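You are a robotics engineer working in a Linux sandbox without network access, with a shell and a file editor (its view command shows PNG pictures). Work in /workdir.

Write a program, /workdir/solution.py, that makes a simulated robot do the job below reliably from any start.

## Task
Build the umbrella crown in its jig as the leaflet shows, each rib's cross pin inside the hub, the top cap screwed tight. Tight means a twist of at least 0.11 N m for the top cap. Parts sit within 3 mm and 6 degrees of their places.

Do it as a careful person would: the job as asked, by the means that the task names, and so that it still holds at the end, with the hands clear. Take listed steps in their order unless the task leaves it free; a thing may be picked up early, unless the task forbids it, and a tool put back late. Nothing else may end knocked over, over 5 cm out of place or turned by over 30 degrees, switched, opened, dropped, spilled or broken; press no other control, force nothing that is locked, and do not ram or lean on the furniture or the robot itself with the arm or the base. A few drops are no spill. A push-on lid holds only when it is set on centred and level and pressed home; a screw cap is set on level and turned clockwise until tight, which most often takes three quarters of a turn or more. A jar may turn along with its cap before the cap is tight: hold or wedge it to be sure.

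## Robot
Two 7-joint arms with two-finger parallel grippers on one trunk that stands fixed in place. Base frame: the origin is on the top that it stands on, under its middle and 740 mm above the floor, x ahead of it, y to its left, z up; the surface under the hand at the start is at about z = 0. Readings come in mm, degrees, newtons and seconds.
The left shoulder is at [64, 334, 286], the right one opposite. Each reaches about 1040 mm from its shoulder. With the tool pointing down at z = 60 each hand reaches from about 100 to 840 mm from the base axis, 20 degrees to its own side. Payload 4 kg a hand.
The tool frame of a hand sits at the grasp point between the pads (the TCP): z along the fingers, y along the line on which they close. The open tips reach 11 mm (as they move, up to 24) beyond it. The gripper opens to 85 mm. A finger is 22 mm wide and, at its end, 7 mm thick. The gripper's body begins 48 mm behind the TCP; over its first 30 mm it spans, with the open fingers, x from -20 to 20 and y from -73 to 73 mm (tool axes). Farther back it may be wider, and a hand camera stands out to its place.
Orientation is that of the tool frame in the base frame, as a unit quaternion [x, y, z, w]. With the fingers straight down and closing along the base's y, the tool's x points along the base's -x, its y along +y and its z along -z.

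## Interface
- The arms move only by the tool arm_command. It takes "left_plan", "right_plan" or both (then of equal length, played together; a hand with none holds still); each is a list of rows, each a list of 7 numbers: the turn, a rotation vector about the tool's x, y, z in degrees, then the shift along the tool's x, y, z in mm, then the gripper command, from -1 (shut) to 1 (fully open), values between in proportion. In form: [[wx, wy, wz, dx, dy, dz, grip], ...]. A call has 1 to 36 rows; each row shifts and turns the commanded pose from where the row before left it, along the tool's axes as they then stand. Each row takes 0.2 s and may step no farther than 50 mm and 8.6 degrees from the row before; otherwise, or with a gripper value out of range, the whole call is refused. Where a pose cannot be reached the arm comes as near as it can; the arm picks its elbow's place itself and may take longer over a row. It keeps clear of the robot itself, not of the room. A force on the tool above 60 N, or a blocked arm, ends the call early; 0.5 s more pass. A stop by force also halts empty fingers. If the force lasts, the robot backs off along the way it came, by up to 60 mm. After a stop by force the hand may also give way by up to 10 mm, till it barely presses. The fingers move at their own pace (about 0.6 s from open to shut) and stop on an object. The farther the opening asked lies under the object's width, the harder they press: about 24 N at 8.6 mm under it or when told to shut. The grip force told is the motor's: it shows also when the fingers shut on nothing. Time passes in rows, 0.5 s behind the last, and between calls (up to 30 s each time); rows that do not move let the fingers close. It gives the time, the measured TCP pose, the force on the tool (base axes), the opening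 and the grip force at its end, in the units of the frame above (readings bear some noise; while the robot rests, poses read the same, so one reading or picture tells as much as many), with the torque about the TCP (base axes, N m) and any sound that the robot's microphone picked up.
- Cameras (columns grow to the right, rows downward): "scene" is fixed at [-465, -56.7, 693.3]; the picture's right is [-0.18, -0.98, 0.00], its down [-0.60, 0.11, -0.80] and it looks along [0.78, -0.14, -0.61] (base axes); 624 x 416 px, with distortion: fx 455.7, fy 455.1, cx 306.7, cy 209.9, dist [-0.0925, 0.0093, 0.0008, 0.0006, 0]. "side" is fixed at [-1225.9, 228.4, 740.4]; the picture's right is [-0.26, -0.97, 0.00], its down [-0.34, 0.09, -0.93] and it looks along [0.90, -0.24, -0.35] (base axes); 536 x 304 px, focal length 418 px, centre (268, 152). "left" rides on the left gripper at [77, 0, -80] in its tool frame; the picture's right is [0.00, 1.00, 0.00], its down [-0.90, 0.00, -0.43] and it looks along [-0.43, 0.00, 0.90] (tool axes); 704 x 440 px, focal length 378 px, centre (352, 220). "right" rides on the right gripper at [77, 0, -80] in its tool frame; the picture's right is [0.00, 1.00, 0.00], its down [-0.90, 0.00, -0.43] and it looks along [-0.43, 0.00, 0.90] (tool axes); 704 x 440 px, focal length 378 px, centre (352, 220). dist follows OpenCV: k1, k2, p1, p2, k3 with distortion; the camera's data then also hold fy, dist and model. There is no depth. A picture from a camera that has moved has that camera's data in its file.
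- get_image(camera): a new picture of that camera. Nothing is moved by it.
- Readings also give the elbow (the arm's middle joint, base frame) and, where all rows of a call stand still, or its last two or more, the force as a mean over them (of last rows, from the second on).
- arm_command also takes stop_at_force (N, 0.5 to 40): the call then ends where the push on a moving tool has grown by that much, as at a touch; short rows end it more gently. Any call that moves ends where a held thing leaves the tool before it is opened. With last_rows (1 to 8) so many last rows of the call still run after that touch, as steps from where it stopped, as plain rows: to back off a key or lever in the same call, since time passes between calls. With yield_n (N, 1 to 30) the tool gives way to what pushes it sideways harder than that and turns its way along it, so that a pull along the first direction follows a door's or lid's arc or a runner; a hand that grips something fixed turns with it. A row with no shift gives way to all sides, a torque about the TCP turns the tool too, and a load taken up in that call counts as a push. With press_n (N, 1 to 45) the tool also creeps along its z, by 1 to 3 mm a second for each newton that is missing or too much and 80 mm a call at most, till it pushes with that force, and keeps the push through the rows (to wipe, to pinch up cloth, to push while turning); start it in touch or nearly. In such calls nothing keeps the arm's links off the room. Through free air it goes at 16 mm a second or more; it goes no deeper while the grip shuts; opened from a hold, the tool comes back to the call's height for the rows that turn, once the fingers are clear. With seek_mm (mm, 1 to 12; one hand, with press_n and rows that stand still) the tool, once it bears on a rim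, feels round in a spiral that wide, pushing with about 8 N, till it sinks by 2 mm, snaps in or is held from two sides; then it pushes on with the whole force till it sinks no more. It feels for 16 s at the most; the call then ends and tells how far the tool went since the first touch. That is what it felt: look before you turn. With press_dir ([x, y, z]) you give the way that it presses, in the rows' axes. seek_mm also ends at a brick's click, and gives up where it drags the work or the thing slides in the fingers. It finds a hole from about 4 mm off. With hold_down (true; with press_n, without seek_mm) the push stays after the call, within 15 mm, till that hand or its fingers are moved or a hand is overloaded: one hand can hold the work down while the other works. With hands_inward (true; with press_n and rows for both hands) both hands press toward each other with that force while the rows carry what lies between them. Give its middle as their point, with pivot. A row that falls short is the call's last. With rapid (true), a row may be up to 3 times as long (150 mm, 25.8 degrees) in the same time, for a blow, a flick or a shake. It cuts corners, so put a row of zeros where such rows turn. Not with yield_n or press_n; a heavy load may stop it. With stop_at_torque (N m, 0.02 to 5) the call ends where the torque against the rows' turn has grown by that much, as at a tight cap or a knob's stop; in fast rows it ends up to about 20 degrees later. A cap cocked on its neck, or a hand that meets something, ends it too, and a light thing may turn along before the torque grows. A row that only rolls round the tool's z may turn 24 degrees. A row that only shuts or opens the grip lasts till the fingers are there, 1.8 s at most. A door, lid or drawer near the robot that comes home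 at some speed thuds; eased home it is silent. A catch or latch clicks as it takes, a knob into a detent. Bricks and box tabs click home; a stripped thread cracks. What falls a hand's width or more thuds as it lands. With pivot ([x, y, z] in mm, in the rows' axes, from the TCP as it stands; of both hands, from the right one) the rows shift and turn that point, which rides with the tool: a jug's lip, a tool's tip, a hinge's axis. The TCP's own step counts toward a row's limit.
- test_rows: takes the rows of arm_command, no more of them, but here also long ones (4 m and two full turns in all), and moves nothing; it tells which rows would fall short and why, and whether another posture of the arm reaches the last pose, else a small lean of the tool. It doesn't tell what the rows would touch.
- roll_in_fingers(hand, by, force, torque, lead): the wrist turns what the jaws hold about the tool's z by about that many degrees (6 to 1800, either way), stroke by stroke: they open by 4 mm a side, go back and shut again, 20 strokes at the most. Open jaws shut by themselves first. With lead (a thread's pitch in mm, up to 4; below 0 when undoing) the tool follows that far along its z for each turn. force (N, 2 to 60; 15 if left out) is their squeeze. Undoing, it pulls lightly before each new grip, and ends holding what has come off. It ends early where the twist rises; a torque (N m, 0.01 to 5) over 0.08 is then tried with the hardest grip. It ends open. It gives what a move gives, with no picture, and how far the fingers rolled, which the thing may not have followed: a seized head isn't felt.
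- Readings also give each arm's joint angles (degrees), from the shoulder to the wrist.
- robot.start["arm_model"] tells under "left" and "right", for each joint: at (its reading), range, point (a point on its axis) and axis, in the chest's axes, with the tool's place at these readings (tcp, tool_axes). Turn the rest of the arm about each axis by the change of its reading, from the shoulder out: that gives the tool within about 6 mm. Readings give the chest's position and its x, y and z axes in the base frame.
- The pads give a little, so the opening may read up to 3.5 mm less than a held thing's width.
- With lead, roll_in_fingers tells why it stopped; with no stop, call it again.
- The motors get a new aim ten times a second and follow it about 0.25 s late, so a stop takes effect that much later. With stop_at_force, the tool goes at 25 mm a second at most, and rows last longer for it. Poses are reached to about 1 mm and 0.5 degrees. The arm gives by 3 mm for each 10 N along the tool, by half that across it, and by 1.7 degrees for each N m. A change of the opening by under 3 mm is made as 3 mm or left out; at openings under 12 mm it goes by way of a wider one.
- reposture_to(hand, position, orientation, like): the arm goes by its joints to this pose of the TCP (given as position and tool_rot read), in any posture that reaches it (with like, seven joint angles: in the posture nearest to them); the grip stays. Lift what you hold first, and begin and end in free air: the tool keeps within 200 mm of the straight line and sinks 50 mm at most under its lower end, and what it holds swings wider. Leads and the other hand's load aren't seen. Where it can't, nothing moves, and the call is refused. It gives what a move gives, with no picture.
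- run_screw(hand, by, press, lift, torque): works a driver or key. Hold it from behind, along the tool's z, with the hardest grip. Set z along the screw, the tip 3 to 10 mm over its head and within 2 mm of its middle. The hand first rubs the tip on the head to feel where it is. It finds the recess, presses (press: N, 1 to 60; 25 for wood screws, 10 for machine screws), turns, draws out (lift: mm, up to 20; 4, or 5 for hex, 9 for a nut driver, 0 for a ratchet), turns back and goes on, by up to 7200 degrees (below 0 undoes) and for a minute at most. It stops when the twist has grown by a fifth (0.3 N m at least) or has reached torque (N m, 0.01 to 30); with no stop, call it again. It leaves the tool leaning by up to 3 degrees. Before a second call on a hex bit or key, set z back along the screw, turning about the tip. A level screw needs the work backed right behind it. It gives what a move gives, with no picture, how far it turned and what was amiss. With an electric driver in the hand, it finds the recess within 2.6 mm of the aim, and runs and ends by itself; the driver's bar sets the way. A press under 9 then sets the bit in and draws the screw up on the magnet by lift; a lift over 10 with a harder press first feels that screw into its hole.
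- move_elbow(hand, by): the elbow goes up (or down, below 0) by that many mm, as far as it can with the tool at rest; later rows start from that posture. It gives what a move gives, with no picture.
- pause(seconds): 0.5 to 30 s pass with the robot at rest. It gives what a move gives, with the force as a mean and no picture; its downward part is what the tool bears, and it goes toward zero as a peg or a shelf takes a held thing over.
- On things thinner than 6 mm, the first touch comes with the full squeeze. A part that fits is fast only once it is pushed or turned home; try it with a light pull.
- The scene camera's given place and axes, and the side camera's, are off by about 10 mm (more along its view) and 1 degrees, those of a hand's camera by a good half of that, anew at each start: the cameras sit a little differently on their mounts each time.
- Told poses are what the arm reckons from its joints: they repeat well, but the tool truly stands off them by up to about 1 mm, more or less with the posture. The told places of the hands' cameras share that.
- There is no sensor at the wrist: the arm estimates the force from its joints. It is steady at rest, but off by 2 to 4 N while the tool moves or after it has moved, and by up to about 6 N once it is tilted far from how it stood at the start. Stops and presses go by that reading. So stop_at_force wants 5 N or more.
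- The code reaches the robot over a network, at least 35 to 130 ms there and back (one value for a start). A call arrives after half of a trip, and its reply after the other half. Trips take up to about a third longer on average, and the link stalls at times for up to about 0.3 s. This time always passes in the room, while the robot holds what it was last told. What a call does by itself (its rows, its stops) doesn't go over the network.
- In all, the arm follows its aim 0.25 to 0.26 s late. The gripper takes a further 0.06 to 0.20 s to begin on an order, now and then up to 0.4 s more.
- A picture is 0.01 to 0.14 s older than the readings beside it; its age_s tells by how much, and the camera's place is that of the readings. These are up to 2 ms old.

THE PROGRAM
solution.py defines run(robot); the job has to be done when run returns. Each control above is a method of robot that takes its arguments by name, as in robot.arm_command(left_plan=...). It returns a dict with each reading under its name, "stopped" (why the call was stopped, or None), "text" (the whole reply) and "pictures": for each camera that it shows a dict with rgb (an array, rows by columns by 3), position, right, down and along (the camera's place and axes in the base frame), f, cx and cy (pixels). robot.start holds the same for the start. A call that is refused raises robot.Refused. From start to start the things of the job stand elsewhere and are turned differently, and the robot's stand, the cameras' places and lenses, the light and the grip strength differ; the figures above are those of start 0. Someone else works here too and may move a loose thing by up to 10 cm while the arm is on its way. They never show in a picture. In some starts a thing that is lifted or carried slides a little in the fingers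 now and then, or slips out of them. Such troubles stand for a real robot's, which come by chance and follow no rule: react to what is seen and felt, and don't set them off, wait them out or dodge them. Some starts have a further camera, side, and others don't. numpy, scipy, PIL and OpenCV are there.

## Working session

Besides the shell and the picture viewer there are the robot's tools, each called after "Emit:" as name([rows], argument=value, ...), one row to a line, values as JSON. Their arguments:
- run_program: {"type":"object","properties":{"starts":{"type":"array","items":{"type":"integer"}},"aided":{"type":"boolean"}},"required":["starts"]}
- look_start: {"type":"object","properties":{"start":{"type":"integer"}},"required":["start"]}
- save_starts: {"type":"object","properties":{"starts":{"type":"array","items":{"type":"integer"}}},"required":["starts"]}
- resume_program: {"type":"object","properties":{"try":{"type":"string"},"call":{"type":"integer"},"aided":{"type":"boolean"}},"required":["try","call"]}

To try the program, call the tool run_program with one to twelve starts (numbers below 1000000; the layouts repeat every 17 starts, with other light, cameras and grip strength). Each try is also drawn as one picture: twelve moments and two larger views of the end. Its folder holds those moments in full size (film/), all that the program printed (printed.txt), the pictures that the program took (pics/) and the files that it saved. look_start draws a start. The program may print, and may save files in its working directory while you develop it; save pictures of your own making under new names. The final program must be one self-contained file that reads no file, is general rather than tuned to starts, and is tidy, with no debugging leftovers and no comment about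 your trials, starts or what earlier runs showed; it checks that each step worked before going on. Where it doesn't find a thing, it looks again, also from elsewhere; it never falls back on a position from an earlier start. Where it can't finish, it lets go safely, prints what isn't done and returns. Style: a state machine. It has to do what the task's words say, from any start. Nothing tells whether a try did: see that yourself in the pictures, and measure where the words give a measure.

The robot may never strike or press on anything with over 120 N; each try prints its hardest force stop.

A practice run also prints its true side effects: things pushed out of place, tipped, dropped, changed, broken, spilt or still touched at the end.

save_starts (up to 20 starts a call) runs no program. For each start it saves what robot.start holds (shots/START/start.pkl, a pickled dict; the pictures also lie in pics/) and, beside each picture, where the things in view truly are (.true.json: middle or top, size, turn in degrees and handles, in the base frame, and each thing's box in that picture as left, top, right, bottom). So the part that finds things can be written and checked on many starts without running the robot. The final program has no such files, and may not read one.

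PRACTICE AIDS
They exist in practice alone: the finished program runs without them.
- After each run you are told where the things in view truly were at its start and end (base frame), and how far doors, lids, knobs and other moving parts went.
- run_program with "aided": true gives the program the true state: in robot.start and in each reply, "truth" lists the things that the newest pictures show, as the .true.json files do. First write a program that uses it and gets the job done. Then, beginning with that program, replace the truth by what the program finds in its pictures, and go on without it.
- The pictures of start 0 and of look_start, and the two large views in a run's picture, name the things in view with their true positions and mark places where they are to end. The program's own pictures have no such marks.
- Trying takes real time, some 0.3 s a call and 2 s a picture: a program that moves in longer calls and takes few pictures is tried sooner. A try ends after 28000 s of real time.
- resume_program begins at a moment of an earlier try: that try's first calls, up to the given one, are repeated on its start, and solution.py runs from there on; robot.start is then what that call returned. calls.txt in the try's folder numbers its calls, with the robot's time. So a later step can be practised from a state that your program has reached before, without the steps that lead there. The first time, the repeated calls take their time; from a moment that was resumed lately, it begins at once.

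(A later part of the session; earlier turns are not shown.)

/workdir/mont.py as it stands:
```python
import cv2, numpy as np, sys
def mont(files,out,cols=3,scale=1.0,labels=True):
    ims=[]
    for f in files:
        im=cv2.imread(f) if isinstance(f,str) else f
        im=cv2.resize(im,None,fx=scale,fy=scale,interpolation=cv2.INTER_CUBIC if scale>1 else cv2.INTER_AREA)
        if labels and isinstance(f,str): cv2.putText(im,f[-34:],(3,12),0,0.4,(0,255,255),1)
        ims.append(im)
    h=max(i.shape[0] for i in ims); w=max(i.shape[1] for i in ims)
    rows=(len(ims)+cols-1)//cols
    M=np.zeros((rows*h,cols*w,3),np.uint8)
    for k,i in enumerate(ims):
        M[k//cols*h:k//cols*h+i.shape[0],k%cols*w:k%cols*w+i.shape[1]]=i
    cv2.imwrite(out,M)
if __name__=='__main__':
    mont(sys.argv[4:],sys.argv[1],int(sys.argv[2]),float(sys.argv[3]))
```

```bash
cd /workdir && cat src/c_shapes.py src/d_find.py
```

```text
# ---------------------------------------------------------------- shapes of the things
# A shape gives its edges as seen from an eye in its own frame: points, tangents that run
# counter-clockwise round it, and the colour step expected on the way in (zeros for any).

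ANY = np.zeros(3)
LIGHTER, DARKER, BLUER = unit(vec(1, 1, 1)), unit(vec(-1, -1, -1)), unit(vec(-3, 0, 2))


def ring(radius, z, ink=ANY, pitch=1.2):
    angles = np.linspace(0, 2 * np.pi, int(max(16, 2 * np.pi * radius / pitch)), endpoint=False)
    c, s, o = np.cos(angles), np.sin(angles), np.zeros(len(angles))
    return np.stack([radius * c, radius * s, o + z], 1), np.stack([-s, c, o], 1), o[:, None] + ink


def line(a, b, ink=ANY, pitch=1.2):
    a, b = np.asarray(a, float), np.asarray(b, float)
    n = int(max(1, norm(b - a) / pitch))
    t = (np.arange(n)[:, None] + 0.5) / n
    return a + t * (b - a), 0 * t + unit(b - a), 0 * t + ink


def join(edges):
    return tuple(np.concatenate(part) for part in zip(*edges))


def polygon(corners, z, ink=ANY, pitch=1.2, trim=0.6):
    points = np.array([[x, y, z] for x, y in corners], float)
    return join([line(a + trim * unit(b - a), b - trim * unit(b - a), ink, pitch)
                 for a, b in zip(points, np.roll(points, -1, 0))])


def moved(edges, pose):
    return pose.apply(edges[0]), edges[1] @ pose.R.T, edges[2]


def only(edges, keep):
    return tuple(part[keep] for part in edges)


def flanks(corners, bottom, top, eye, ink=ANY, pitch=1.2):
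    """The two upright edges that bound a convex prism for the eye."""
    rays = np.asarray(corners, float) - eye[:2]
    middle = rays.mean(0)
    angles = np.arctan2(middle[0] * rays[:, 1] - middle[1] * rays[:, 0], rays @ middle)
    right, left = corners[angles.argmin()], corners[angles.argmax()]
    return join([line([*right, bottom], [*right, top], ink, pitch),
                 line([*left, top], [*left, bottom], ink, pitch)])


def rectangle(x0, x1, half_width):
    return np.array([[x0, -half_width], [x1, -half_width], [x1, half_width], [x0, half_width]], float)


class Drum:
    """An upright cylinder."""

    def __init__(self, radius, bottom, top, ink=ANY):
        self.radius, self.bottom, self.top, self.ink = radius, bottom, top, ink
        self.rims = join([ring(radius, top, ink), ring(radius, bottom, ink)])
        self.corners = ring(radius, 0, pitch=0.3)[0][:, :2]

    def hides(self, points, eye, grown):
        return behind_drum(points, eye, self.radius + grown, self.bottom - grown, self.top + grown)

    def distance(self, points):
        aside = norm(points[:, :2]) - self.radius
        above = np.maximum(points[:, 2] - self.top, self.bottom - points[:, 2])
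        return np.where((aside > 0) & (above > 0), np.hypot(aside, above), np.maximum(aside, above))

    def edges(self, eye):
        if norm(eye[:2]) < 2 * self.radius or self.top - self.bottom < 3:
            return self.rims
        return join([self.rims, flanks(self.corners, self.bottom, self.top, eye, self.ink)])


class Block:
    """A convex solid through outlines (corners, z), from the bottom up."""

    def __init__(self, *layers, yaw=0.0, ink=ANY, pitch=1.2):
        pose = upright([0, 0, 0], yaw)
        levels = [np.c_[corners, np.full(len(corners), z)] for corners, z in layers]
        self.planes = ConvexHull(pose.apply(np.vstack(levels))).equations
        self.lines = moved(join([polygon(corners, z, ink, pitch) for corners, z in layers]
                                + [line(a, b, ANY, pitch) for low, high in zip(levels, levels[1:])
                                   for a, b in zip(low, high) if norm(b - a) > 2]), pose)

    def hides(self, points, eye, grown):
        normals, offsets = self.planes[:, :3], self.planes[:, 3] - grown
        rate = (eye - points) @ normals.T
        t = -(points @ normals.T + offsets) / np.where(np.abs(rate) < 1e-9, 1e-9, rate)
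        enter, leave = np.where(rate < 0, t, 0).max(1), np.where(rate >= 0, t, 1).min(1)
        return leave > np.maximum(enter, 0)

    def distance(self, points):
        return (points @ self.planes[:, :3].T + self.planes[:, 3]).max(1)

    def edges(self, eye):
        return self.lines


class Shape:
    """Solids and further marks on them."""

    def __init__(self, *solids, marks=()):
        self.solids, self.marks = solids, list(marks)

    def hides(self, points, eye, grown=0.0):
        return np.any([solid.hides(points, eye, grown) for solid in self.solids], 0)

    def distance(self, points):
        return np.min([solid.distance(points) for solid in self.solids], 0)

    def outline(self, eye):
        edges = join([solid.edges(eye) for solid in self.solids] + self.marks)
        return only(edges, ~self.hides(edges[0], eye, -0.02))


def hub_block(inner, half_slot, outer=17.65):
    """Outline of one of the blocks between the hub's slots."""
    corner = outer * heading(30 - np.degrees(np.arcsin(half_slot / outer)))[:2]
    y = (inner / 2 - half_slot) / np.cos(np.pi / 6)
    return np.array([[inner, -y], corner * [1, -1], [outer, 0], corner, [inner, y]])


HEXAGON = np.array([5.2 * heading(60 * k)[:2] for k in range(6)])
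SQUARE = rectangle(-24, 24, 24)
STAND = Shape(Block((SQUARE, 0), (SQUARE, 6), ink=BLUER, pitch=2), Drum(11, 6, 26))
SHAFT = Shape(Block((HEXAGON, 0), (HEXAGON, 85), pitch=1.0), Drum(2.9, 85, 118))
RUNNER = Shape(Drum(12.75, 25, 32), Drum(8.5, 0, 25), Drum(9.4, 0, 1), marks=[ring(5.45, 32, pitch=0.5)])
SPRING = Shape(Drum(7.2, 0.3, 19.6))
HUB = Shape(Drum(9, 0, 13), Drum(17.9, 13, 15), Drum(6.4, 15, 19.7),
            *[Block((hub_block(11.2, 2.1), 15), (hub_block(11.2, 2.1), 19.4),
                    (hub_block(12.2, 3.1), 21), yaw=30 + 60 * k) for k in range(6)],
            marks=[ring(5.55, 21), ring(3.17, 21, DARKER, 0.5)])
PLATE = Shape(Drum(16.95, 0, 3.1), Drum(8.45, 3.1, 9), marks=[ring(3.2, 9, DARKER, 0.5)])
WASHER = Shape(Drum(11, 0, 6), marks=[ring(3.2, 6, DARKER, 0.5)])
CAP = Shape(Drum(13.9, 0, 17.5))
RIB = Shape(Block((rectangle(43, 55.5, 2.9), 0), (rectangle(43, 55.5, 2.9), 5), ink=DARKER),
            marks=[polygon(rectangle(-54, 42.5, 1.75), 4.5, LIGHTER, 2.5, 0.3),
                   polygon(rectangle(-42.2, 38, 0.85), 4.5, DARKER, 2.5, 0.3),
                   polygon(rectangle(-56.7, -54.3, 3.3), 3, LIGHTER, 0.6, 0.3)])
LEAFLET = Shape(Block((rectangle(0, 200, 215), 0), (rectangle(130, 145, 215), 270), pitch=50))

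MAST = Shape(Drum(52, 0, 120), Block((rectangle(-40, 40, 30), 100), (rectangle(-440, -360, 30), 700), pitch=50))


class Jig(Shape):
    """The blue disc with its socket and six forked posts; x points to a post."""

    RADIUS, FLOOR, SOCKET = 112.0, 10.0, 32.0
    POST = rectangle(88.4, 100, 8)

    def __init__(self):
        super().__init__(Drum(15, 0, self.SOCKET),
                         *[Block((self.POST, 0), (self.POST, 106), yaw=60 * k) for k in range(6)])

    def outline(self, eye):
        sectors = [upright([0, 0, 0], 60 * k) for k in range(6)]
        edges = join([ring(self.RADIUS, self.FLOOR, BLUER, 6), ring(15, self.SOCKET, LIGHTER, 2.5)]
                     + [moved(flanks(self.POST, 14, 88, s.local(eye), ANY, 5), s) for s in sectors])
        return only(edges, ~self.hides(edges[0], eye, -0.05))


JIG = Jig()


def match_jig(view, near):
    """Fits the jig to one view, starting from a rough place."""
    pose = near
    for spread, yaws in (((24, 2), np.arange(0, 60, 3)), ((3, 0.7), np.arange(-3, 3.1, 1))):
        poses = [upright(pose.p + z * UP, pose.yaw + yaw) for yaw in yaws for z in (-5, 0, 5)]
        pose = best_match(view, JIG, poses, grid(spread, spread, (0, 1)))
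    return fit([view], JIG, pose, [10, 10, 10, 2, 2, 5], reaches=(8, 5, 3, 2))


def calibrate(views, near):
    """Finds how the camera sits on its mount, and the jig's pose, from views of the jig."""
    poses = [match_jig(view, near).pose for view in views]
    start = upright(np.mean([pose.p for pose in poses], 0) * [1, 1, 0], poses[0].yaw)
    poses = [pose @ upright([0, 0, 0], 60 * round((start.yaw - pose.yaw) / 60)) for pose in poses]

    def placed(x):
        for view in views:
            view.set_mount(x[:6])
        return upright(start.p + [x[6], x[7], 0], start.yaw + x[8])

    def residuals(x):
        pose = placed(x)
        return np.concatenate([((view.project(pose.apply(points)) - found) * across).sum(1)
                               for view, points, found, across, _ in matches])

    x, spread = np.zeros(9), vec(8, 8, 8, 1, 1, 1, 20, 20, 5)
    for reach, scale in ((2, 6), (3, 1), (2, 0.4), (1.5, 0.35)):
        matches = [match_edges(view, JIG, pose, reach) for view, pose in zip(views, poses)]
        weight = np.concatenate([m[4] for m in matches])
        x = solve(residuals, x, spread, weight, scale)
        poses = [placed(x)] * len(views)
    return x[:6], Fit(poses[0], float((weight * (np.abs(residuals(x)) < 0.8)).mean()), len(weight))


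# ---------------------------------------------------------------- finding things on the bench


def tinted(tints, colour):
    """How well tints lie in a colour's ranges of brightness, redness and blueness (0 to 1)."""
    low, high = np.array(colour, np.float32).T
    outside = np.maximum(low - tints, tints - high) / np.float32([0.3, 0.08, 0.1])
    return np.clip(0.5 - outside.max(-1), 0, 1)


WOOD = (-0.8, 0.6), (-0.1, 0.15), (-0.2, 0.12)
BLUE = (-1.0, 0.3), (-1.2, -0.34), (0.3, 1.2)
BLACK = (-4, -0.42), (-0.5, -0.06), (0.06, 0.6)
STEEL = (-0.6, 1.5), (-0.36, -0.1), (0.11, 0.45)
CREAM = (-0.3, 1.2), (-0.35, -0.09), (-0.2, 0.11)
BRASS = (-0.7, 1.5), (-0.3, 0.4), (-2.5, -0.28)
RED = (-1.2, 0.4), (0.27, 1.5), (-0.1, 0.6)


class Chart:
    """A square lattice on a level."""

    def __init__(self, middle, half, cell, z):
        line = np.arange(-half, half + 0.1, cell)
        self.cell = cell
        self.points = np.stack(np.meshgrid(middle[0] + line, middle[1] + line, [z], indexing="ij"),
                               -1)[:, :, 0].astype(np.float32)

    def read(self, view):
        """The tints that a view shows on the lattice, and where it shows them."""
        pixels = view.project(self.points).astype(np.float32)
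        ahead = view.camera.local(self.points)[..., 2] > 0.4 * norm(self.points - view.camera.p)
        tints, clear = (cv2.remap(image, pixels, None, cv2.INTER_LINEAR)
                        for image in (view.tints, view.clear))
        return tints, clear * ahead.astype(np.float32)

    def mean(self, image, region, reach, yaw=0.0):
        """The image's mean over a region, a test of x and y, set on each cell and turned by yaw."""
        line = np.arange(-(reach // self.cell), reach // self.cell + 1) * self.cell
        x, y, _ = np.moveaxis(np.dstack(np.meshgrid(line, line, [0], indexing="ij")) @ turn_z(yaw), -1, 0)
        weights = region(x, y).astype(np.float32)
        return cv2.filter2D(image, -1, weights / weights.sum(), borderType=cv2.BORDER_CONSTANT)

    def overview(self, views, colour):
        """The share of the views that show each cell in a colour, and the best that any shows."""
        shown = [(tinted(tints, colour) * seen, seen) for tints, seen in map(self.read, views)]
        hits, seen = np.moveaxis(np.array(shown), 1, 0)
        return hits.sum(0) / (seen.sum(0) + 0.1), hits.max(0), seen.max(0)


def find_jig(views):
    """The rough place of the blue disc, or None."""
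    chart = Chart([300, 0], 800, 5, Jig.FLOOR)
    blue = chart.overview(views, BLUE)[0]
    score = (chart.mean(blue, lambda x, y: np.hypot(x, y) < Jig.RADIUS, 115)
             - chart.mean(blue, lambda x, y: np.abs(np.hypot(x, y) - 128) < 12, 140))
    return upright(chart.points.reshape(-1, 3)[score.argmax()] * [1, 1, 0]) if score.max() > 0.3 else None


def find_leaflet(views, jig):
    """The pose of the middle of the leaflet's lower edge, x pointing behind it, or None."""
    chart = Chart(jig.p, 600, 5, 0)
    _, wood, seen = chart.overview(views, WOOD)
    bench = np.maximum(wood, np.float32(norm(chart.points - jig.p) < Jig.RADIUS + 10))
    bench = cv2.morphologyEx(bench, cv2.MORPH_OPEN, np.ones((3, 3)))
    offsets, best = chart.points - jig.p, (0.0, None)
    for yaw in range(0, 360, 3):
        sheet = chart.mean(seen * (1 - bench), lambda x, y: (abs(x - 20) < 20) & (abs(y) < 210), 220, yaw)
        front = chart.mean(bench, lambda x, y: (abs(x + 12) < 12) & (abs(y) < 210), 220, yaw)
        sides = chart.mean(bench, lambda x, y: (abs(x - 20) < 20) & (abs(abs(y) - 235) < 25), 270, yaw)
        score = sheet * front * sides * (offsets @ heading(yaw) > 100) * (norm(offsets) < 400)
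        if score.max() > best[0]:
            best = score.max(), upright(chart.points.reshape(-1, 3)[score.argmax()], yaw)
    return best[1] if best[0] > 0.2 else None


class Walls:
    """The sides of the bare bench top, but for those that are open toward a free point of the room."""

    def __init__(self, views, jig, shoulders, free):
        chart = Chart(jig.p, 900, 10, 0)
        share, best, _ = chart.overview(views, WOOD)
        wood = cv2.morphologyEx(np.uint8(best > 0.8), cv2.MORPH_OPEN, np.ones((5, 5)))
        _, labels, sizes, _ = cv2.connectedComponentsWithStats(wood)
        large = 1 + np.flatnonzero(sizes[1:, cv2.CC_STAT_AREA] > 0.15 * wood.sum())
        inside = [chart.points[np.isin(labels, large)]] + [p + ring(100, 0, pitch=40)[0] for p in shoulders]
        sides = ConvexHull(np.vstack(inside)[:, :2]).equations
        self.sides = sides[sides[:, :2] @ free[:2] + sides[:, 2] < 0]
        self.bare = chart.points[cv2.erode(np.uint8(share > 0.6), np.ones((7, 7))) > 0]

    def distance(self, points):
        return -(points[:, :2] @ self.sides[:, :2].T + self.sides[:, 2]).max(1)


class Kind:
    """What a sort of part looks like: its shape, colour and size, and how it repeats when turned."""

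    def __init__(self, name, shape, colour, radius, height, period=None, length=0.0, level=0.0):
        self.name, self.shape, self.colour = name, shape, colour
        self.radius, self.height, self.length = radius, height, length
        self.period, self.level = period, level
        self.bulk = Shape(Block((rectangle(-57, 57, 3.5), -12), (rectangle(-57, 57, 3.5), 6), pitch=50),
                          ) if length else Drum(radius, 0, height) if colour != BLUE else shape

    def blobs(self, view, chart, tints, seen):
        """Strength and rough pose of each patch of this colour and size on a view's chart."""
        match = tinted(tints, self.colour) * seen
        ground = np.maximum(tinted(tints, WOOD), tinted(tints, BLUE) * (self.colour != BLUE))
        clutter = np.maximum(match, 0.7 * (1 - ground) * seen)
        rim = self.radius + (5 if self.length else 8 + self.height / 3)
        core, reach = max(2, 0.85 * self.radius), self.length + rim + 4
        yaws = np.arange(0, 180, 5.0) if self.length else [0.0]

        def away(x, y):
            return np.hypot(np.maximum(abs(x) - self.length, 0), y)

        scores = np.array([chart.mean(match, lambda x, y: away(x, y) <= core, reach, yaw)
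                           - chart.mean(clutter, lambda x, y: abs(away(x, y) - rim) < 3, reach, yaw)
                           for yaw in yaws])
        score = scores.max(0)
        peaks = np.argwhere((score > 0.2) & (score == maximum_filter(score, 11)))
        z = self.level + (self.height if self.height < 7 else self.height / 2)
        return [(score[i, k], upright(view.on_level(view.project(chart.points[i, k]), z),
                                      yaws[scores[:, i, k].argmax()]).at_height(self.level))
                for i, k in peaks]

    def settle(self, view, rough, screen=None):
        """Fits the shape near a rough pose."""
        step = max(0.5, norm(rough.p - view.camera.p) / 300)
        if self.length:
            yaws, spans = [-2, 0, 2, 178, 180, 182], ((20, step), (3, step))
        else:
            yaws, spans = np.arange(0, self.period or 1, 5), ((6, step), (6, step))
        pose = best_match(view, self.shape, [rough @ upright([0, 0, 0], yaw) for yaw in yaws],
                          grid(*spans, (0, 1), axes=rough.R), screen)
        return fit([view], self.shape, pose, [3, 3, 0, 0, 0, 4 if self.period else 0],
                   screen=screen, reaches=(3, 2, 1.5))

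    def recognise(self, view, rough, screen=None):
        """Like settle, but without support where a part of the same colour fits better."""
        found = self.settle(view, rough, screen)
        rivals = [k for k in KINDS.values() if k.colour == self.colour == BLACK and k is not self]
        if any(k.settle(view, rough, screen).support > found.support for k in rivals):
            return found._replace(support=0.0)
        return found


KINDS = {kind.name: kind for kind in (
    Kind("stand", STAND, BLUE, 26, 6, period=90),
    Kind("runner", RUNNER, BLACK, 12.75, 32),
    Kind("spring", SPRING, STEEL, 7.4, 20),
    Kind("hub", HUB, CREAM, 17.9, 21, period=60),
    Kind("rib", RIB, STEEL, 1.8, 4.5, period=360, length=50, level=12),
    Kind("plate", PLATE, BRASS, 17, 9),
    Kind("washer", WASHER, RED, 11, 6),
    Kind("cap", CAP, BLACK, 14, 18))}

Sighting = namedtuple("Sighting", "pose score")


class Bench:
    """What is known of the bench: the things that stay, and where the loose ones were seen."""

    def __init__(self, jig, leaflet, walls, shoulders):
        self.jig, self.walls = jig, walls
        self.fixtures = [(jig, JIG), (leaflet, LEAFLET), (Pose(), MAST)]
        self.fixtures += [(Pose(p * [1, 1, 0]), Drum(50, 0, 340)) for p in shoulders]
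        self.seen = {name: [] for name in KINDS}
        self.crown = Drum(15, 0, Jig.SOCKET)
        self.shaft_waits = True

    def screen(self, points, eye, grown=0.5):
        """Which points the fixtures hide from the eye."""
        return np.any([solid.hides(pose.local(points), pose.local(eye), grown)
                       for pose, solid in self.fixtures], 0)

    def sight(self, views, names, middle=None, half=560):
        """Where the views show each of the named kinds, the likeliest place first."""
        middle = self.jig.p if middle is None else middle
        found = {name: [] for name in names}
        for view in views:
            centre = middle if half < 300 else view.on_level(view.centre + [0, 40], 0)
            chart = Chart(centre, min(half, 0.9 * view.camera.p[2]), 2.0, 10)
            tints, seen = chart.read(view)
            for name in names:
                kind = KINDS[name]
                blobs = [(strength, pose) for strength, pose in kind.blobs(view, chart, tints, seen)
                         if norm(pose.p - middle) < half
                         and not self.screen(pose.p[None] + 0.5 * kind.height * UP, view.camera.p, 4)[0]]
                for strength, pose in sorted(blobs, key=lambda b: -b[0])[:8 if kind.length else 3]:
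                    match = kind.recognise(view, pose, self.screen)
                    if match.support > 0.45 and match.count > 25:
                        nearness = 300 / max(200, norm(match.pose.p - view.camera.p))
                        found[name].append(Sighting(match.pose, nearness * strength * match.support ** 3))
        return {name: merged(sightings) for name, sightings in found.items()}

    def update(self, views, names, middle=None, half=560):
        """Takes in new views; what they should have shown again and do not becomes doubtful."""
        def in_view(point):
            return ((middle is None or norm(point - middle) < half)
                    and any(view.sees(point[None], 40)[0] and not self.screen(point[None], view.camera.p, 8)[0]
                            for view in views))

        fresh = self.sight(views, names, middle, half)
        for name, sightings in fresh.items():
            old = [s._replace(score=s.score * (0.2 if in_view(s.pose.p) else 1)) for s in self.seen[name]
                   if all(norm(s.pose.p - new.pose.p) > 16 for new in sightings)]
            self.seen[name] = merged(sightings + old)
        return fresh

    def forget(self, name, place):
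        self.seen[name] = [s for s in self.seen[name] if norm(s.pose.p - place) > 16]

    def obstacles(self, but=None):
        """The solids that a hand has to keep off, but for the part at the place but."""
        solids = self.fixtures + [(self.jig, self.crown), (Pose(), self.walls)]
        if but is None or norm((but - self.jig.p)[:2]) > Jig.RADIUS:
            solids.append((self.jig, Drum(Jig.RADIUS, 0, Jig.FLOOR)))
        for name, sightings in self.seen.items():
            for pose, _ in sightings[:6 if name == "rib" else 1]:
                if but is None or norm((pose.p - but)[:2]) > 16:
                    solids.append((pose, KINDS[name].bulk))
                    if name == "stand" and self.shaft_waits:
                        solids.append((pose, Drum(6, 0, 125)))
        return solids

    def clearance(self, tools, balls, but=None):
        """The least distance from the obstacles of balls that ride on a tool at these poses."""
        centres = np.concatenate([tool.apply(balls[:, :3]) for tool in tools])
        radii = np.tile(balls[:, 3], len(tools))
        floor = (centres[:, 2] - radii)[radii > 10].min()
        return min(floor, *[(solid.distance(pose.local(centres)) - radii).min()
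                            for pose, solid in self.obstacles(but)])


def merged(sightings):
    """Joins the sightings of one place; the best of them gives the pose."""
    groups = []
    for sighting in sorted(sightings, key=lambda s: -s.score):
        near = [i for i, group in enumerate(groups) if norm(group.pose.p - sighting.pose.p) < 16]
        if near:
            groups[near[0]] = groups[near[0]]._replace(score=groups[near[0]].score + 0.3 * sighting.score)
        else:
            groups.append(sighting)
    return sorted(groups, key=lambda s: -s.score)
```

```bash
cd /workdir && cat src/e_arm.py src/f_plan.py
```

```text
# ---------------------------------------------------------------- one arm


class Trouble(Exception):
    """A step did not go as it should."""


def floats(values):
    return [float(v) for v in values]


class Arm:
    """Commands, readings and kinematics of one arm."""

    WRIST = 309.0

    def __init__(self, robot, hand):
        self.robot, self.hand, self.reply = robot, hand, robot.start
        model = robot.start["arm_model"][hand]
        chest = Pose(robot.start["chest position"], np.array(robot.start["chest axes"]).T)
        self.zero, self.limits = np.array(model["at"]), np.array(model["range"])
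        self.pivots = chest.apply(model["point"])
        self.axes = unit(np.array(model["axis"]) @ chest.R.T)
        self.flange = chest @ Pose(model["tcp"], np.array(model["tool_axes"]).T)
        self.shoulder = vec(*self.pivots[0, :2], self.pivots[1, 2])
        self.aim, self.grip = self.pose, 1.0
        self.home = self.pose.p
        self.mount, self.jig, self.walls, self.parked = np.zeros(6), None, None, False

    def read(self, name):
        return np.array(self.reply[f"{self.hand}_{name}"], float)

    @property
    def pose(self):
        return Pose(self.read("position"), Rotation.from_quat(self.read("tool_rot")).as_matrix())

    @property
    def joints(self):
        return self.read("joint angles")

    @property
    def gap(self):
        return float(self.read("finger_gap"))

    def forward(self, joints):
        """The tool's pose and the joints' places and axes at these joint angles."""
        link, places, axes = Pose(), [], []
        for pivot, axis, angle in zip(self.pivots, self.axes, joints - self.zero):
            places.append(link.apply(pivot))
            axes.append(link.R @ axis)
            R = turn(axis * angle)
            link = link @ Pose(pivot - R @ pivot, R)
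        return link @ self.flange, np.array(places), np.array(axes)

    def base_angle(self, point):
        return np.sign(self.axes[0, 2]) * bearing(point - self.shoulder)

    def spans(self, pose, margin=10):
        """Whether the wrist's distance from the shoulder allows this pose."""
        return 243 + margin < norm(pose.p - self.WRIST * pose.R[:, 2] - self.shoulder) < 733 - margin

    def inverse(self, pose, swing=0.0, seed=None):
        """Joint angles for a pose with the third joint at swing, or None."""
        if seed is None:
            q = vec(self.base_angle(pose.p - self.WRIST * pose.R[:, 2]) + swing / 2,
                    30, swing, 100, 0, 50, 0)
            tool, _, axes = self.forward(q)
            q[6] = turn_of(pose.R @ tool.R.T) @ axes[6]
        else:
            q = seed.copy()
        for _ in range(25):
            tool, places, axes = self.forward(q)
            error = np.r_[pose.p - tool.p, 300 * np.radians(turn_of(pose.R @ tool.R.T))]
            if np.abs(error).max() < 0.2:
                return wrap(q)
            slope = np.vstack([np.cross(axes, tool.p - places).T, 300 * axes.T])
            slope[:, 2] = 0
            step = np.degrees(slope.T @ np.linalg.solve(slope @ slope.T + 25 * np.eye(6), error))
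            q += step * min(1, 25 / np.abs(step).max())
        return None

    def within_limits(self, q):
        """Whether joint angles keep off the joints' ends, and the elbow off the walls."""
        margin = vec(5, 3, 5, 1, 5, 2, 12)
        if q is None or (q < self.limits[:, 0] + margin).any() or (q > self.limits[:, 1] - margin).any():
            return False
        elbow, shoulder = self.forward(q)[1][3], self.shoulder
        return self.walls is None or min(np.diff(self.walls.distance(np.array([shoulder, elbow]))) + 15,
                                         0) == 0 or self.walls.distance(elbow[None])[0] > 110

    def posture(self, poses):
        """Joint angles for the first pose from which all the poses are in reach, or None."""
        if not all(self.spans(pose) for pose in poses):
            return None
        for swing in (0, 15, -15, 30, -30, 42, -42):
            joints = [self.inverse(poses[0], swing)]
            for pose in poses[1:]:
                if self.within_limits(joints[-1]):
                    joints.append(self.inverse(pose, seed=joints[-1]))
            if self.within_limits(joints[-1]):
                return joints[0]
        return None

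    def note(self, reply, aim):
        """Keeps a reply; after a stop the commanded pose is where the tool is."""
        self.reply = reply
        self.aim = self.pose if reply["stopped"] else aim
        return reply["stopped"]

    def rows(self, poses, step, start=None):
        """Rows that lead in straight lines through the poses."""
        rows, last = [], start or self.aim
        for pose in poses:
            spin, shift = turn_of(last.R.T @ pose.R), pose.p - last.p
            n = int(max(1, np.ceil(norm(shift) / step), np.ceil(norm(spin) / 8)))
            rows += [floats([*spin / n, *(last.R @ turn(spin * i / n)).T @ shift / n, self.grip])
                     for i in range(n)]
            last = pose
        return rows

    def move(self, *poses, step=35, rest=0, **options):
        """Goes straight through the poses; returns why it stopped early, or None."""
        rows = self.rows(poses, step) + [[0, 0, 0, 0, 0, 0, self.grip]] * rest
        for i in range(0, len(rows), 36):
            reply = self.robot.arm_command(**{f"{self.hand}_plan": rows[i:i + 36]}, **options)
            if reply["stopped"]:
                break
        return self.note(reply, poses[-1] if poses else self.aim)

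    def set_gap(self, gap):
        self.grip = float(np.clip(gap / 42.5 - 1, -1, 1))
        return self.move(rest=2)

    def wait(self, seconds=0.5):
        self.reply = self.robot.pause(seconds=seconds)

    def falls_short(self, *poses):
        """Whether the robot itself finds the way through these poses out of reach."""
        rows = self.rows(poses, 45)[:36]
        return "fall short" in self.robot.test_rows(**{f"{self.hand}_plan": rows})["text"]

    def swing_to(self, pose, joints):
        """Goes by the joints to a pose; returns why it did not arrive, or None."""
        try:
            reply = self.robot.reposture_to(
                hand=self.hand, position=floats(pose.p), like=floats(joints),
                orientation=floats(Rotation.from_matrix(pose.R).as_quat()))
        except self.robot.Refused as refusal:
            return str(refusal)
        self.parked = False
        return self.note(reply, pose)

    def look(self):
        picture = self.robot.get_image(camera=self.hand)["pictures"][self.hand]
        return View(picture, self.hand, self.gap, self.mount)


# ---------------------------------------------------------------- planning


def hand_balls(gap):
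    """Balls (x, y, z, radius) that cover the hand at an opening, in tool axes."""
    tip, y = tip_reach(gap), gap / 2
    side = [(x, y + 3.5, tip - z, 4.5) for x in (-7, 0, 7) for z in (4.5, 12, 20, 28)]
    side += [(0, y + 9, tip - 11, 8), (0, y + 9, tip - 24, 8), (0, y + 15, tip - 42, 14),
             (0, 42 + 0.3 * y, -58, 19), (0, 26, -68, 21), (84, 22, -93, 18), (-42, 12, -83, 19)]
    middle = [(0, 0, -68, 21), (0, 0, -112, 46), (55, 0, -95, 18), (84, 0, -93, 18), (0, 0, -165, 48),
              (48, 0, -168, 35), (0, 0, -230, 50), (0, 0, -305, 60)]
    return np.array(side + [(x, -y, z, r) for x, y, z, r in side] + middle, float)


def backed(tool, distance):
    """A tool pose drawn back along the fingers."""
    return tool.shifted(-distance * tool.R[:, 2])


def backed_to(tool, z):
    return backed(tool, (tool.p[2] - z) / tool.R[2, 2])


class Step:
    """One part of the build: how it is gripped, and where it ends in the jig.

    width and tips tell what the fingers close on and how far down they reach, in the part's
    frame; seat is the height of that frame in the finished crown.
    """

    def __init__(self, name, width, tips, opening, seat, sector=None):
        self.name, self.width, self.tips, self.opening = name, width, tips, opening
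        self.seat, self.sector = seat, sector
        self.kind = KINDS["stand" if name == "shaft" else name]
        self.shape = SHAFT if name == "shaft" else self.kind.shape
        self.height = 118 if name == "shaft" else self.kind.height
        self.period = 60 if name == "shaft" else self.kind.period

    def grip_yaws(self, part):
        if self.name == "rib":
            return [part.yaw]
        return part.yaw + np.arange(0, 360, 60 if self.name == "shaft" else 15)

    def grip(self, part, yaw, lean=0.0):
        """The tool's pose for gripping the part."""
        R = tool_down(yaw, lean)
        corner = vec(11 * np.sign(lean), 0, tip_reach(self.width))
        place = part.apply([RIB_GRIP if self.name == "rib" else 0, 0, self.tips])
        return Pose(place - 3 * np.sign(lean) * heading(yaw) - R @ corner, R)

    def goals(self, jig):
        """The poses in which the part is right in the jig."""
        if self.name == "rib":
            return [jig @ upright([0, 0, 0], 60 * self.sector) @ Pose([RIB_RADIUS, 0, self.seat])]
        return [jig @ upright([0, 0, self.seat], yaw) for yaw in range(0, 360, self.period or 15)]


RIB_GRIP, RIB_RADIUS = -12.0, 55.5 + 8.7
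TIP_HEIGHT = 130.0
STEPS = [Step("shaft", 9, 62, 26, 12),
         Step("runner", 25.5, 26.5, 42, 32),
         Step("spring", 15, 7, 30, 64),
         Step("hub", 35.6, 9, 52, 84),
         *[Step("rib", 3.6, -1, 15, 99, sector) for sector in range(6)],
         Step("plate", 17, 3.8, 32, 105),
         Step("washer", 22, 0.9, 38, 114),
         Step("cap", 28, 4, 44, 120)]

Plan = namedtuple("Plan", "arm tool joints room")


def best_plan(bench, options, balls, rise, but, least):
    """The roomiest of the options (arm, tool pose, cost) that is in reach, coming from rise away."""
    ranked = []
    for arm, tool, cost in options:
        way = [backed(tool, distance) for distance in np.linspace(rise, 0, 6)]
        if arm.spans(way[0]) and arm.spans(tool):
            room = bench.clearance(way, balls, but)
            if room > least:
                ranked.append((cost - min(room, 10), arm, way, room))
    best = None
    for cost, arm, way, room in sorted(ranked, key=lambda option: option[0]):
        if best and cost >= best[0]:
            break
        joints = arm.posture([way[0], way[-1]])
        if joints is not None:
            cost += abs(joints[2]) / 8 + max(0, abs(joints[6]) - 120) / 15 + abs(joints[6] - arm.joints[6]) / 100
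            if not best or cost < best[0]:
                best = cost, Plan(arm, way[-1], joints, room)


def safe_height(bench, arm, goal, joints, balls):
    """The lowest height at which the arm can swing by its joints to above the goal, and its joints there."""
    for z in np.arange(max(goal.p[2], 170), 481, 30):
        first, last = backed_to(arm.aim, max(z, arm.aim.p[2])), backed_to(goal, z)
        if not arm.spans(first, 0):
            break
        a, b = arm.inverse(first, seed=arm.joints), arm.inverse(last, seed=joints)
        if a is None or b is None:
            continue
        count = int(np.abs(b - a)[:6].max() / 2 + abs(b - a)[6] / 12) + 2
        if bench is None or bench.clearance([arm.forward(q)[0] for q in np.linspace(a, b, count)], balls) > 18:
            return first, last, b
    raise Trouble("there is no free way for the hand")
```

```bash
cd /workdir && cat src/g_job.py; cat dev/wrap.py; cat lg.sh; cat tools.py
```

```text
# ---------------------------------------------------------------- the job


class Job:
    """The state machine: each state is a method that returns the next one."""

    def __init__(self, robot):
        self.arms = [Arm(robot, "right"), Arm(robot, "left")]
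        self.arm, self.bench = self.arms[0], None
        self.room = np.array(robot.start["pictures"]["scene"]["position"])
        self.todo = list(STEPS)
        self.part = self.held = self.plan = None

    @property
    def step(self):
        return self.todo[0]

    # -------- moves

    def go(self, *poses, **options):
        why = self.arm.move(*poses, **options)
        if why:
            raise Trouble(f"the {self.arm.hand} arm stopped: {why}")

    def balls(self):
        """Balls that cover the hand and what it holds."""
        balls = hand_balls(self.arm.gap)
        if self.held is None:
            return balls
        kind = self.step.kind
        if kind.length:
            points = [(x, 0, 2, 6) for x in range(-55, 56, 10)]
        else:
            points = [(0, 0, z, 6 if self.step.name == "shaft" else kind.radius) for z in range(4, self.step.height, 10)]
        points = np.array(points, float)
        return np.vstack([balls, np.c_[self.held.apply(points[:, :3]), points[:, 3]]])

    def travel(self, goal, joints=None):
        """Takes the hand up, over the things on the bench, and down to the goal."""
        arm = self.arm
        joints = arm.posture([goal]) if joints is None else joints
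        if joints is None:
            raise Trouble("a place is out of reach")
        if arm.parked:
            last = backed_to(goal, max(goal.p[2], 340))
            joints = arm.inverse(last, seed=joints)
        else:
            first, last, joints = safe_height(self.bench, arm, goal, joints, self.balls())
            if norm(first.p - arm.aim.p) > 1:
                self.go(first)
        why = arm.swing_to(last, joints)
        if why:
            raise Trouble(f"the {arm.hand} arm stopped: {why}")
        self.go(goal, rest=2)

    def park(self, arm):
        """Folds an arm up over its own base."""
        if not arm.parked:
            if arm.aim.p[2] < 330:
                arm.move(backed_to(arm.aim, 340))
            joints = vec(arm.base_angle(arm.home), -2, 0, 22, 0, 113, np.clip(arm.joints[6], -90, 90))
            if arm.swing_to(arm.forward(joints)[0], joints):
                raise Trouble(f"the {arm.hand} arm cannot get out of the way")
            arm.parked = True

    def use(self, arm):
        """Gives the bench to one arm."""
        for other in self.arms:
            if other is not arm:
                self.park(other)
        self.arm = arm
        if arm.jig is None:
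            self.calibrate(self.bench.jig)

    def look_round(self, place):
        """Four views from above a place."""
        arm, views = self.arm, []
        inward = bearing(arm.shoulder - place)
        for angle in np.array([135, 45, -45, -135]) * (1 if arm.joints[6] > 0 else -1):
            self.travel(Pose(place, tool_down(inward + angle)))
            views.append(arm.look())
        return views

    def calibrate(self, near):
        """Learns how the camera sits and where this arm finds the jig; returns the views."""
        arm, views = self.arm, []
        inward, place = bearing(arm.shoulder - near.p), near.p + 185 * UP
        side = 1 if arm.joints[6] > 0 else -1
        self.travel(Pose(place + (0 if self.bench else 200) * UP, tool_down(inward + 90 * side)))
        self.go(Pose(place, arm.aim.R), rest=2)
        views.append(arm.look())
        self.travel(Pose(place, tool_down(inward - 90 * side)))
        views.append(arm.look())
        for shift in (-45, 45):
            self.go(Pose(place + arm.aim.R @ vec(20, shift, 0), arm.aim.R), rest=2)
            views.append(arm.look())
        mount, jig = calibrate(views, near)
        log("CAL", arm.hand, mount, jig.pose.p, jig.pose.yaw, jig.support)
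        if jig.support < 0.6:
            raise Trouble("the jig is not seen clearly")
        turns = round((near.yaw - jig.pose.yaw) / 60) if self.bench else 0
        arm.mount, arm.jig = mount, jig.pose @ upright([0, 0, 0], 60 * turns)
        return views

    def align(self, goal, tolerance=0.15):
        """Brings the measured pose of the tool onto the goal."""
        arm = self.arm
        for _ in range(2):
            error, spin = goal.p - arm.pose.p, turn_of(goal.R @ arm.pose.R.T)
            log("ALIGN", error, spin)
            if norm(error[:2]) < tolerance and abs(error[2]) < 0.7 and norm(spin) < 0.4:
                break
            self.go(Pose(arm.aim.p + error, turn(spin) @ arm.aim.R), rest=2)

    # -------- states

    def survey(self):
        views = []
        for arm in self.arms:
            arm.move(arm.aim.at_height(400))
        for arm in self.arms:
            self.arm = arm
            views += self.look_round(arm.aim.p)
            if arm is self.arms[0]:
                self.park(arm)
        near = find_jig(views)
        if near is None:
            raise Trouble("the jig is not found")
        views += self.calibrate(near)
        for view in views:
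            if view.hand == self.arm.hand:
                view.set_mount(self.arm.mount)
        leaflet = find_leaflet(views, self.arm.jig)
        walls = Walls(views, self.arm.jig, [arm.shoulder for arm in self.arms], self.room)
        for arm in self.arms:
            arm.walls = walls
        self.bench = Bench(self.arm.jig, leaflet, walls, [arm.shoulder for arm in self.arms])
        self.bench.update(views, list(KINDS))
        log("SEEN", leaflet.p, leaflet.yaw, {n: [(s.pose.p[:2].round().tolist(), round(s.score, 2)) for s in v[:6]] for n, v in self.bench.seen.items()})
        return self.choose

    def choose(self):
        if not self.todo:
            return self.finish
        step = self.step
        log("STEP", step.name, step.sector)
        if not self.bench.seen[step.kind.name]:
            raise Trouble("not found")
        self.part = self.bench.seen[step.kind.name][0].pose
        if step.name == "shaft":
            self.part = self.part.shifted(6 * UP)
        self.plan_grip()
        return self.approach

    def plan_grip(self, keep=None):
        step, part = self.step, self.part
        rise = step.height - step.tips + 90
        for leans in ([0], [12, -12, 24, -24, 36]):
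            options = [(arm, step.grip(part, yaw, lean), abs(lean) / 6 + 6 * (arm is not self.arm)
                        + (0 if keep is None else min(4, abs(wrap(yaw - keep)) / 5)))
                       for arm in self.arms for yaw in step.grip_yaws(part) for lean in leans]
            self.plan = best_plan(self.bench, options, hand_balls(step.opening), rise, part.p, 1.5)
            if self.plan:
                log("PLAN", self.plan.arm.hand, self.plan.tool.p, wrap(self.plan.tool.yaw + 180), self.plan.tool.tilt, self.plan.joints.round(), self.plan.room)
                return
        raise Trouble("no hand can grip it")

    def refind(self, names, half):
        """Looks at the part again; returns how far it is from where it was taken to be."""
        step, view = self.step, self.arm.look()
        fresh = self.bench.update([view], names, self.part.p, half)[step.kind.name]
        log("REFIND", [(s.pose.p.round(1).tolist(), round(s.pose.yaw, 1), round(s.score, 2)) for s in fresh])
        fresh = [s.pose for s in fresh if s.score > 0.12]
        if not fresh:
            raise Trouble("lost")
        part = min(fresh, key=lambda pose: norm(pose.p - self.part.p))
        if step.name == "shaft":
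            poses = [part @ upright([0, 0, 6], yaw) for yaw in range(0, 60, 3)]
            shifts = grid((1.2, 0.3), (1.2, 0.3), (0, 1))
            log("HEX", part.yaw, np.array([scan(view, SHAFT, p, shifts).max() for p in poses]).round(2))
            part = best_match(view, SHAFT, poses, shifts)
            found = fit([view], SHAFT, part, [1, 1, 0, 0, 0, 3])
            log("SHAFT", found.pose.p, found.pose.yaw, found.support)
            part = found.pose
        moved, self.part = norm(part.p - self.part.p), part
        return moved

    def approach(self):
        step = self.step
        self.use(self.plan.arm)
        arm, over = self.arm, step.height - step.tips
        arm.grip = step.opening / 42.5 - 1
        self.travel(backed(self.plan.tool, over + 90), self.plan.joints)
        self.refind([name for name in KINDS if self.bench.seen[name]], 130)
        self.plan_grip(keep=arm.aim.yaw + 180)
        if self.plan.arm is not arm:
            return self.approach
        high = backed(self.plan.tool, over + 90)
        if norm(high.p - arm.aim.p) > 25 or norm(turn_of(high.R @ arm.aim.R.T)) > 20:
            self.travel(high, self.plan.joints)
        self.go(high, backed(self.plan.tool, over + 20), rest=2)
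        if self.refind([step.kind.name], 60) > 5:
            return self.choose
        return self.grasp

    def grasp(self):
        step, arm = self.step, self.arm
        yaw = min(step.grip_yaws(self.part), key=lambda y: abs(wrap(y - arm.aim.yaw - 180))) if step.period else arm.aim.yaw + 180
        lean = np.sign(arm.aim.R[:, 2] @ heading(yaw)) * round(self.plan.tool.tilt)
        tool = step.grip(self.part, yaw, lean)
        self.go(backed(tool, 6), step=12, rest=1)
        self.align(backed(tool, 6), 0.4)
        self.go(arm.aim.shifted(tool.p - arm.pose.p), step=4, rest=2, stop_at_force=8)
        arm.set_gap(0)
        view = arm.look()
        found = fit([view], step.shape, self.part, [2, 2, 0, 0, 0, 3 if step.period else 0])
        if step.name == "shaft":
            found = found._replace(pose=self.part.shifted(-arm.pose.local(self.part.p)[1] * arm.pose.R[:, 1]))
        self.held = arm.pose.inverse() @ found.pose
        log("GRIP", arm.gap, "held", self.held.p, (found.pose.p - self.part.p), found.pose.yaw - self.part.yaw, found.support)
        if abs(arm.gap - step.width) > 2:
            raise Trouble("missed")
        self.bench.forget(step.kind.name, self.part.p) if step.name != "shaft" else None
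        self.bench.shaft_waits &= step.name != "shaft"
        self.go(arm.aim.shifted(30 * UP), step=10)
        return self.carry

    def carry(self):
        step, arm = self.step, self.arm
        entry = Jig.SOCKET if step.name == "shaft" else 108 if step.name == "rib" else TIP_HEIGHT
        options = [(arm, goal @ self.held.inverse(), 0) for goal in step.goals(arm.jig)]
        crown, self.bench.crown = self.bench.crown, Drum(1, 0, 1)
        plan = best_plan(self.bench, options, hand_balls(step.width), entry - step.seat + 40, arm.jig.p, -50)
        self.bench.crown = crown
        if plan is None:
            raise Trouble("the jig is out of reach")
        self.goal = plan.tool @ self.held
        log("PLACE", plan.tool.p, wrap(plan.tool.yaw + 180), plan.joints.round(), plan.room)
        aside = vec(0, 0, 0) if step.name in ("rib", "shaft") else -40 * plan.tool.R[:, 0]
        self.travel(plan.tool.shifted((entry - step.seat + 12) * UP + aside), plan.joints)
        view = arm.look()
        found = fit([view], step.shape, arm.pose @ self.held, [1, 1, 0, 0.5, 0.5, 2 if step.period else 0])
        log("HOVER", (arm.pose.inverse() @ found.pose).p - self.held.p, found.pose.tilt, found.support)
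        if step.name == "shaft":
            jig = fit([view], JIG, arm.jig, [2, 2, 0, 0, 0, 1])
            log("JIGHERE", jig.pose.p - arm.jig.p, jig.support)
            self.goal = self.goal.shifted(jig.pose.p - arm.jig.p)
        elif step.name == "rib":
            hub = fit([view], HUB, arm.jig.shifted(STEPS[3].seat * UP), [2, 2, 0, 0, 0, 3])
            log("HUBHERE", hub.pose.p - arm.jig.p, hub.pose.yaw - arm.jig.yaw, hub.support)
            self.goal = self.goal.shifted((hub.pose.p - arm.jig.p) * [1, 1, 0])
        else:
            tip = Shape(Drum(2.9, -12, 0))
            start = best_match(view, tip, [arm.jig.shifted(TIP_HEIGHT * UP)], grid((3, 0.3), (3, 0.3), (0, 1)))
            tip = fit([view], tip, start, [1, 1, 0, 0, 0, 0])
            log("TIPHERE", tip.pose.p - arm.jig.p, tip.support)
            self.goal = self.goal.shifted((tip.pose.p - arm.jig.p) * [1, 1, 0])
        if step.name != "shaft":
            self.held = arm.pose.inverse() @ found.pose
        self.entry = entry
        return self.seat

    def seat(self):
        step, arm = self.step, self.arm
        tool = self.goal @ self.held.inverse()
        above = tool.shifted((self.entry - step.seat + 3) * UP)
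        self.go(above.shifted(9 * UP), above, step=12, rest=2)
        self.align(above)
        why = arm.move(arm.aim.at_height(tool.p[2] - (6 if step.name not in ("rib", "runner") else 0)), step=3, stop_at_force=7)
        log("SEAT", step.name, (arm.pose @ self.held).p - arm.jig.p, why)
        arm.look()
        if step.name == "cap":
            for _ in range(3):
                reply = arm.robot.roll_in_fingers(hand=arm.hand, by=1080, force=15, torque=0.14, lead=1.0)
                log("ROLL", reply["text"])
                arm.note(reply, arm.aim); arm.aim = arm.pose
                arm.look()
                if "twist" in reply["text"]: break
        arm.set_gap(step.width + 12)
        self.held = None
        self.go(arm.aim.at_height(TIP_HEIGHT + 45), step=20, rest=2)
        arm.look()
        self.bench.crown = Drum(20, 0, TIP_HEIGHT + 8)
        self.todo.pop(0)
        return self.choose

    def search(self):
        arm, self.held = self.arm, None
        arm.set_gap(85)
        place = arm.pose.p
        views = self.look_round(vec(place[0], place[1], 260))
        self.bench.update(views, [self.step.kind.name], place * [1, 1, 0], 200)
        return self.choose

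    def finish(self):
        return None


def run(robot):
    job = Job(robot)
    state = job.survey
    for _ in range(4):
        try:
            while state:
                state = state()
        except Trouble as trouble:
            log("TROUBLE", trouble)
            state = job.search


# ---- development wrapper
import builtins, pickle, os
np.set_printoptions(precision=2, suppress=True, linewidth=200, legacy="1.25")
_log = open("log.txt", "w")
def log(*a):
    builtins.print(*a, file=_log); _log.flush()
_n = [0]
_look = Arm.look
def _saving_look(self):
    v = _look(self)
    pickle.dump(dict(pic=dict(rgb=v.rgb.astype(np.uint8), f=v.focal, cx=v.centre[0], cy=v.centre[1], position=v.told.p, right=v.told.R[:, 0], down=v.told.R[:, 1], along=v.told.R[:, 2]),
                     hand=self.hand, gap=self.gap, mount=self.mount, tool=(self.pose.p, self.pose.R), tag=globals().get("TAG", "")), open(f"v{_n[0]:03d}.pkl", "wb"))
    log(f"   [v{_n[0]:03d}] {self.hand} {v.tool.p}"); _n[0] += 1
    return v
Arm.look = _saving_look
_note = Arm.note
def _noting(self, reply, aim):
    s = _note(self, reply, aim)
    extra = [l for l in reply["text"].split("\n") if not l.startswith(("left", "right", "chest", "time", "stopped", "truth"))]
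    log(f"   . {self.hand[0]} t{reply.get('time')} aim {aim.p} y{wrap(aim.yaw+180):.0f} t{aim.tilt:.0f} err {self.pose.p - aim.p} F{self.read('ft_force')} g{self.gap} q{self.joints.round().astype(int)}", (s or "")[:110], " | ".join(extra)[:300])
    return s
Arm.note = _noting
_swing = Arm.swing_to
def _swinging(self, pose, joints):
    r = _swing(self, pose, joints)
    if r: log("   SWING FAILED", pose.p, joints.round(), r[:300])
    return r
Arm.swing_to = _swinging
_run = run
def run(robot):
    try: _run(robot)
    except Exception:
        import traceback; log(traceback.format_exc()); builtins.print("EXC", traceback.format_exc()[-200:])
#!/bin/bash
# lg.sh start [width]: key lines of the last log
sed -n '/CAL/,$p' $(ls -d runs/*_start$1|tail -1)/log.txt | grep -v '^   \. \|^   \[v\|ALIGN\|^HEX\|^PLAN\|^SEEN\|^PLACE' | sed 's/stopped in row.*changed by.*/FORCE/' | cut -c1-${2:-150}
import pickle,glob,sys,importlib,cv2,numpy as np
from crown import *
from mont import mont
np.set_printoptions(precision=2,suppress=True,linewidth=180)
def lv(f,mount=None):
    d=pickle.load(open(f,'rb')); v=View(d['pic'],d['hand'],d['gap'],d['mount'] if mount is None else mount); v.d=d; return v
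def bgr(v,g=1): return (255*(v.rgb[:,:,::-1]/255)**g).astype(np.uint8)
def lastrun(s): return sorted(glob.glob(f'runs/*_start{s}'))[-1]
def lo(f,mount,gap=85):
    """old-format pickle"""
    p=list(pickle.load(open(f,'rb'))['pictures'].values())[0]
    return View(p,'left',gap,mount)
def crop(v,X,half=70,s=3,g=0.7,marks=()):
    u=v.project(np.array(X,float)); M=np.array([[s,0,-s*(u[0]-half)],[0,s,-s*(u[1]-half)]],float)
    im=cv2.warpAffine(bgr(v,g),M,(int(2*half*s),int(2*half*s)),flags=cv2.INTER_CUBIC)
    for P,col in marks:
        for q in (v.project(P) if P.shape[-1]==3 else P): cv2.circle(im,tuple((16*(M@[*q,1])).astype(int)),12,col,-1,cv2.LINE_AA,4)
    return im
def draw(v,shape,pose,half=60,s=3,g=0.7,screen=None,at=None):
    P=pose.apply(visible_edges(v,shape,pose,screen)[0])
    return crop(v,P.mean(0) if at is None else at,half,s,g,[(P,(0,255,0))])
def pfit(views,make,q0,starts,free,names,reaches=(4,3,2,1.5,1.5),spread=(3,3,0,0,0,0),own=False):
    """fit shape params q (make(q)->shape with constant point count via fixed sampling is not needed: uses nearest-edge re-association)"""
    from scipy.optimize import least_squares
    from scipy.spatial import cKDTree
    q=np.array(q0,float); poses=list(starts)
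    for reach in reaches:
        sh=make(q)
        poses=[fit([v],sh,p,spread,reaches=(reach,reach)).pose for v,p in zip(views,poses)]
        ms=[match_edges(v,sh,p,reach) for v,p in zip(views,poses)]
        def res(x):
            qq=q.copy(); qq[free]+=x[:len(free)]; s2=make(qq); out=[]
            for i,((v,pts,found,across,w),p) in enumerate(zip(ms,poses)):
                P,T,_=s2.outline(p.local(v.camera.p)); j=cKDTree(P).query(pts)[1]
                Q=P[j]+T[j]*((pts-P[j])*T[j]).sum(1)[:,None]
                d=x[len(free)+2*i:len(free)+2*i+2]
                out.append(((v.project(p.apply(Q)+[*d,0])-found)*across).sum(1)*np.sqrt(w))
            return np.concatenate(out+[0.3*x])
        r=least_squares(res,np.zeros(len(free)+2*len(views)),loss='cauchy',f_scale=max(.35,reach/4),diff_step=None,x_scale=1,max_nfev=8,jac=lambda x:np.stack([(res(x+0.02*e)-res(x-0.02*e))/0.04 for e in np.eye(len(x))],1))
        q[free]+=r.x[:len(free)]
    sh=make(q); fits=[fit([v],sh,p,spread) for v,p in zip(views,poses)]
    print(dict(zip(names,q.round(2).tolist())),[(f.pose.p.round(1).tolist(),round(f.support,2)) for f in fits])
    return sh,[f.pose for f in fits]
def rect(v,pose,hx,hy,s=16,g=0.8,tick=2):
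    """rectified view of plane z=0 of pose; x right, y up"""
    xs=np.arange(-hx,hx,1/s); ys=np.arange(hy,-hy,-1/s)
    P=pose.apply(np.stack([*np.meshgrid(xs,ys),np.zeros((len(ys),len(xs)))],-1))
    im=cv2.remap(bgr(v,g),v.project(P).astype(np.float32),None,cv2.INTER_CUBIC)
    for x in np.arange(-(hx//tick)*tick,hx,tick):
        for y in np.arange(-(hy//tick)*tick,hy,tick):
            big=x%10==0 and y%10==0
            cv2.circle(im,(int((x+hx)*s),int((hy-y)*s)),2 if big else 1,(0,0,255) if big else (255,0,0),-1)
    return im
import lay
def survey_sets():
    cals=pickle.load(open('v/cals.pkl','rb'))
    for r in sorted(glob.glob('runs/009*')+glob.glob('runs/010*'),key=lambda r:int(r.split('start')[1])%17):
        s=int(r.split('start')[1]); V=[lv(f) for f in sorted(glob.glob(r+'/v*.pkl'))]
        for v in V: v.set_mount(cals[r,v.hand][0])
        T=pickle.load(open('v/truth.pkl','rb'))[s%17]
        _,p,y=cals[r,'left']
        yield s,V,T,upright(p,y)
```

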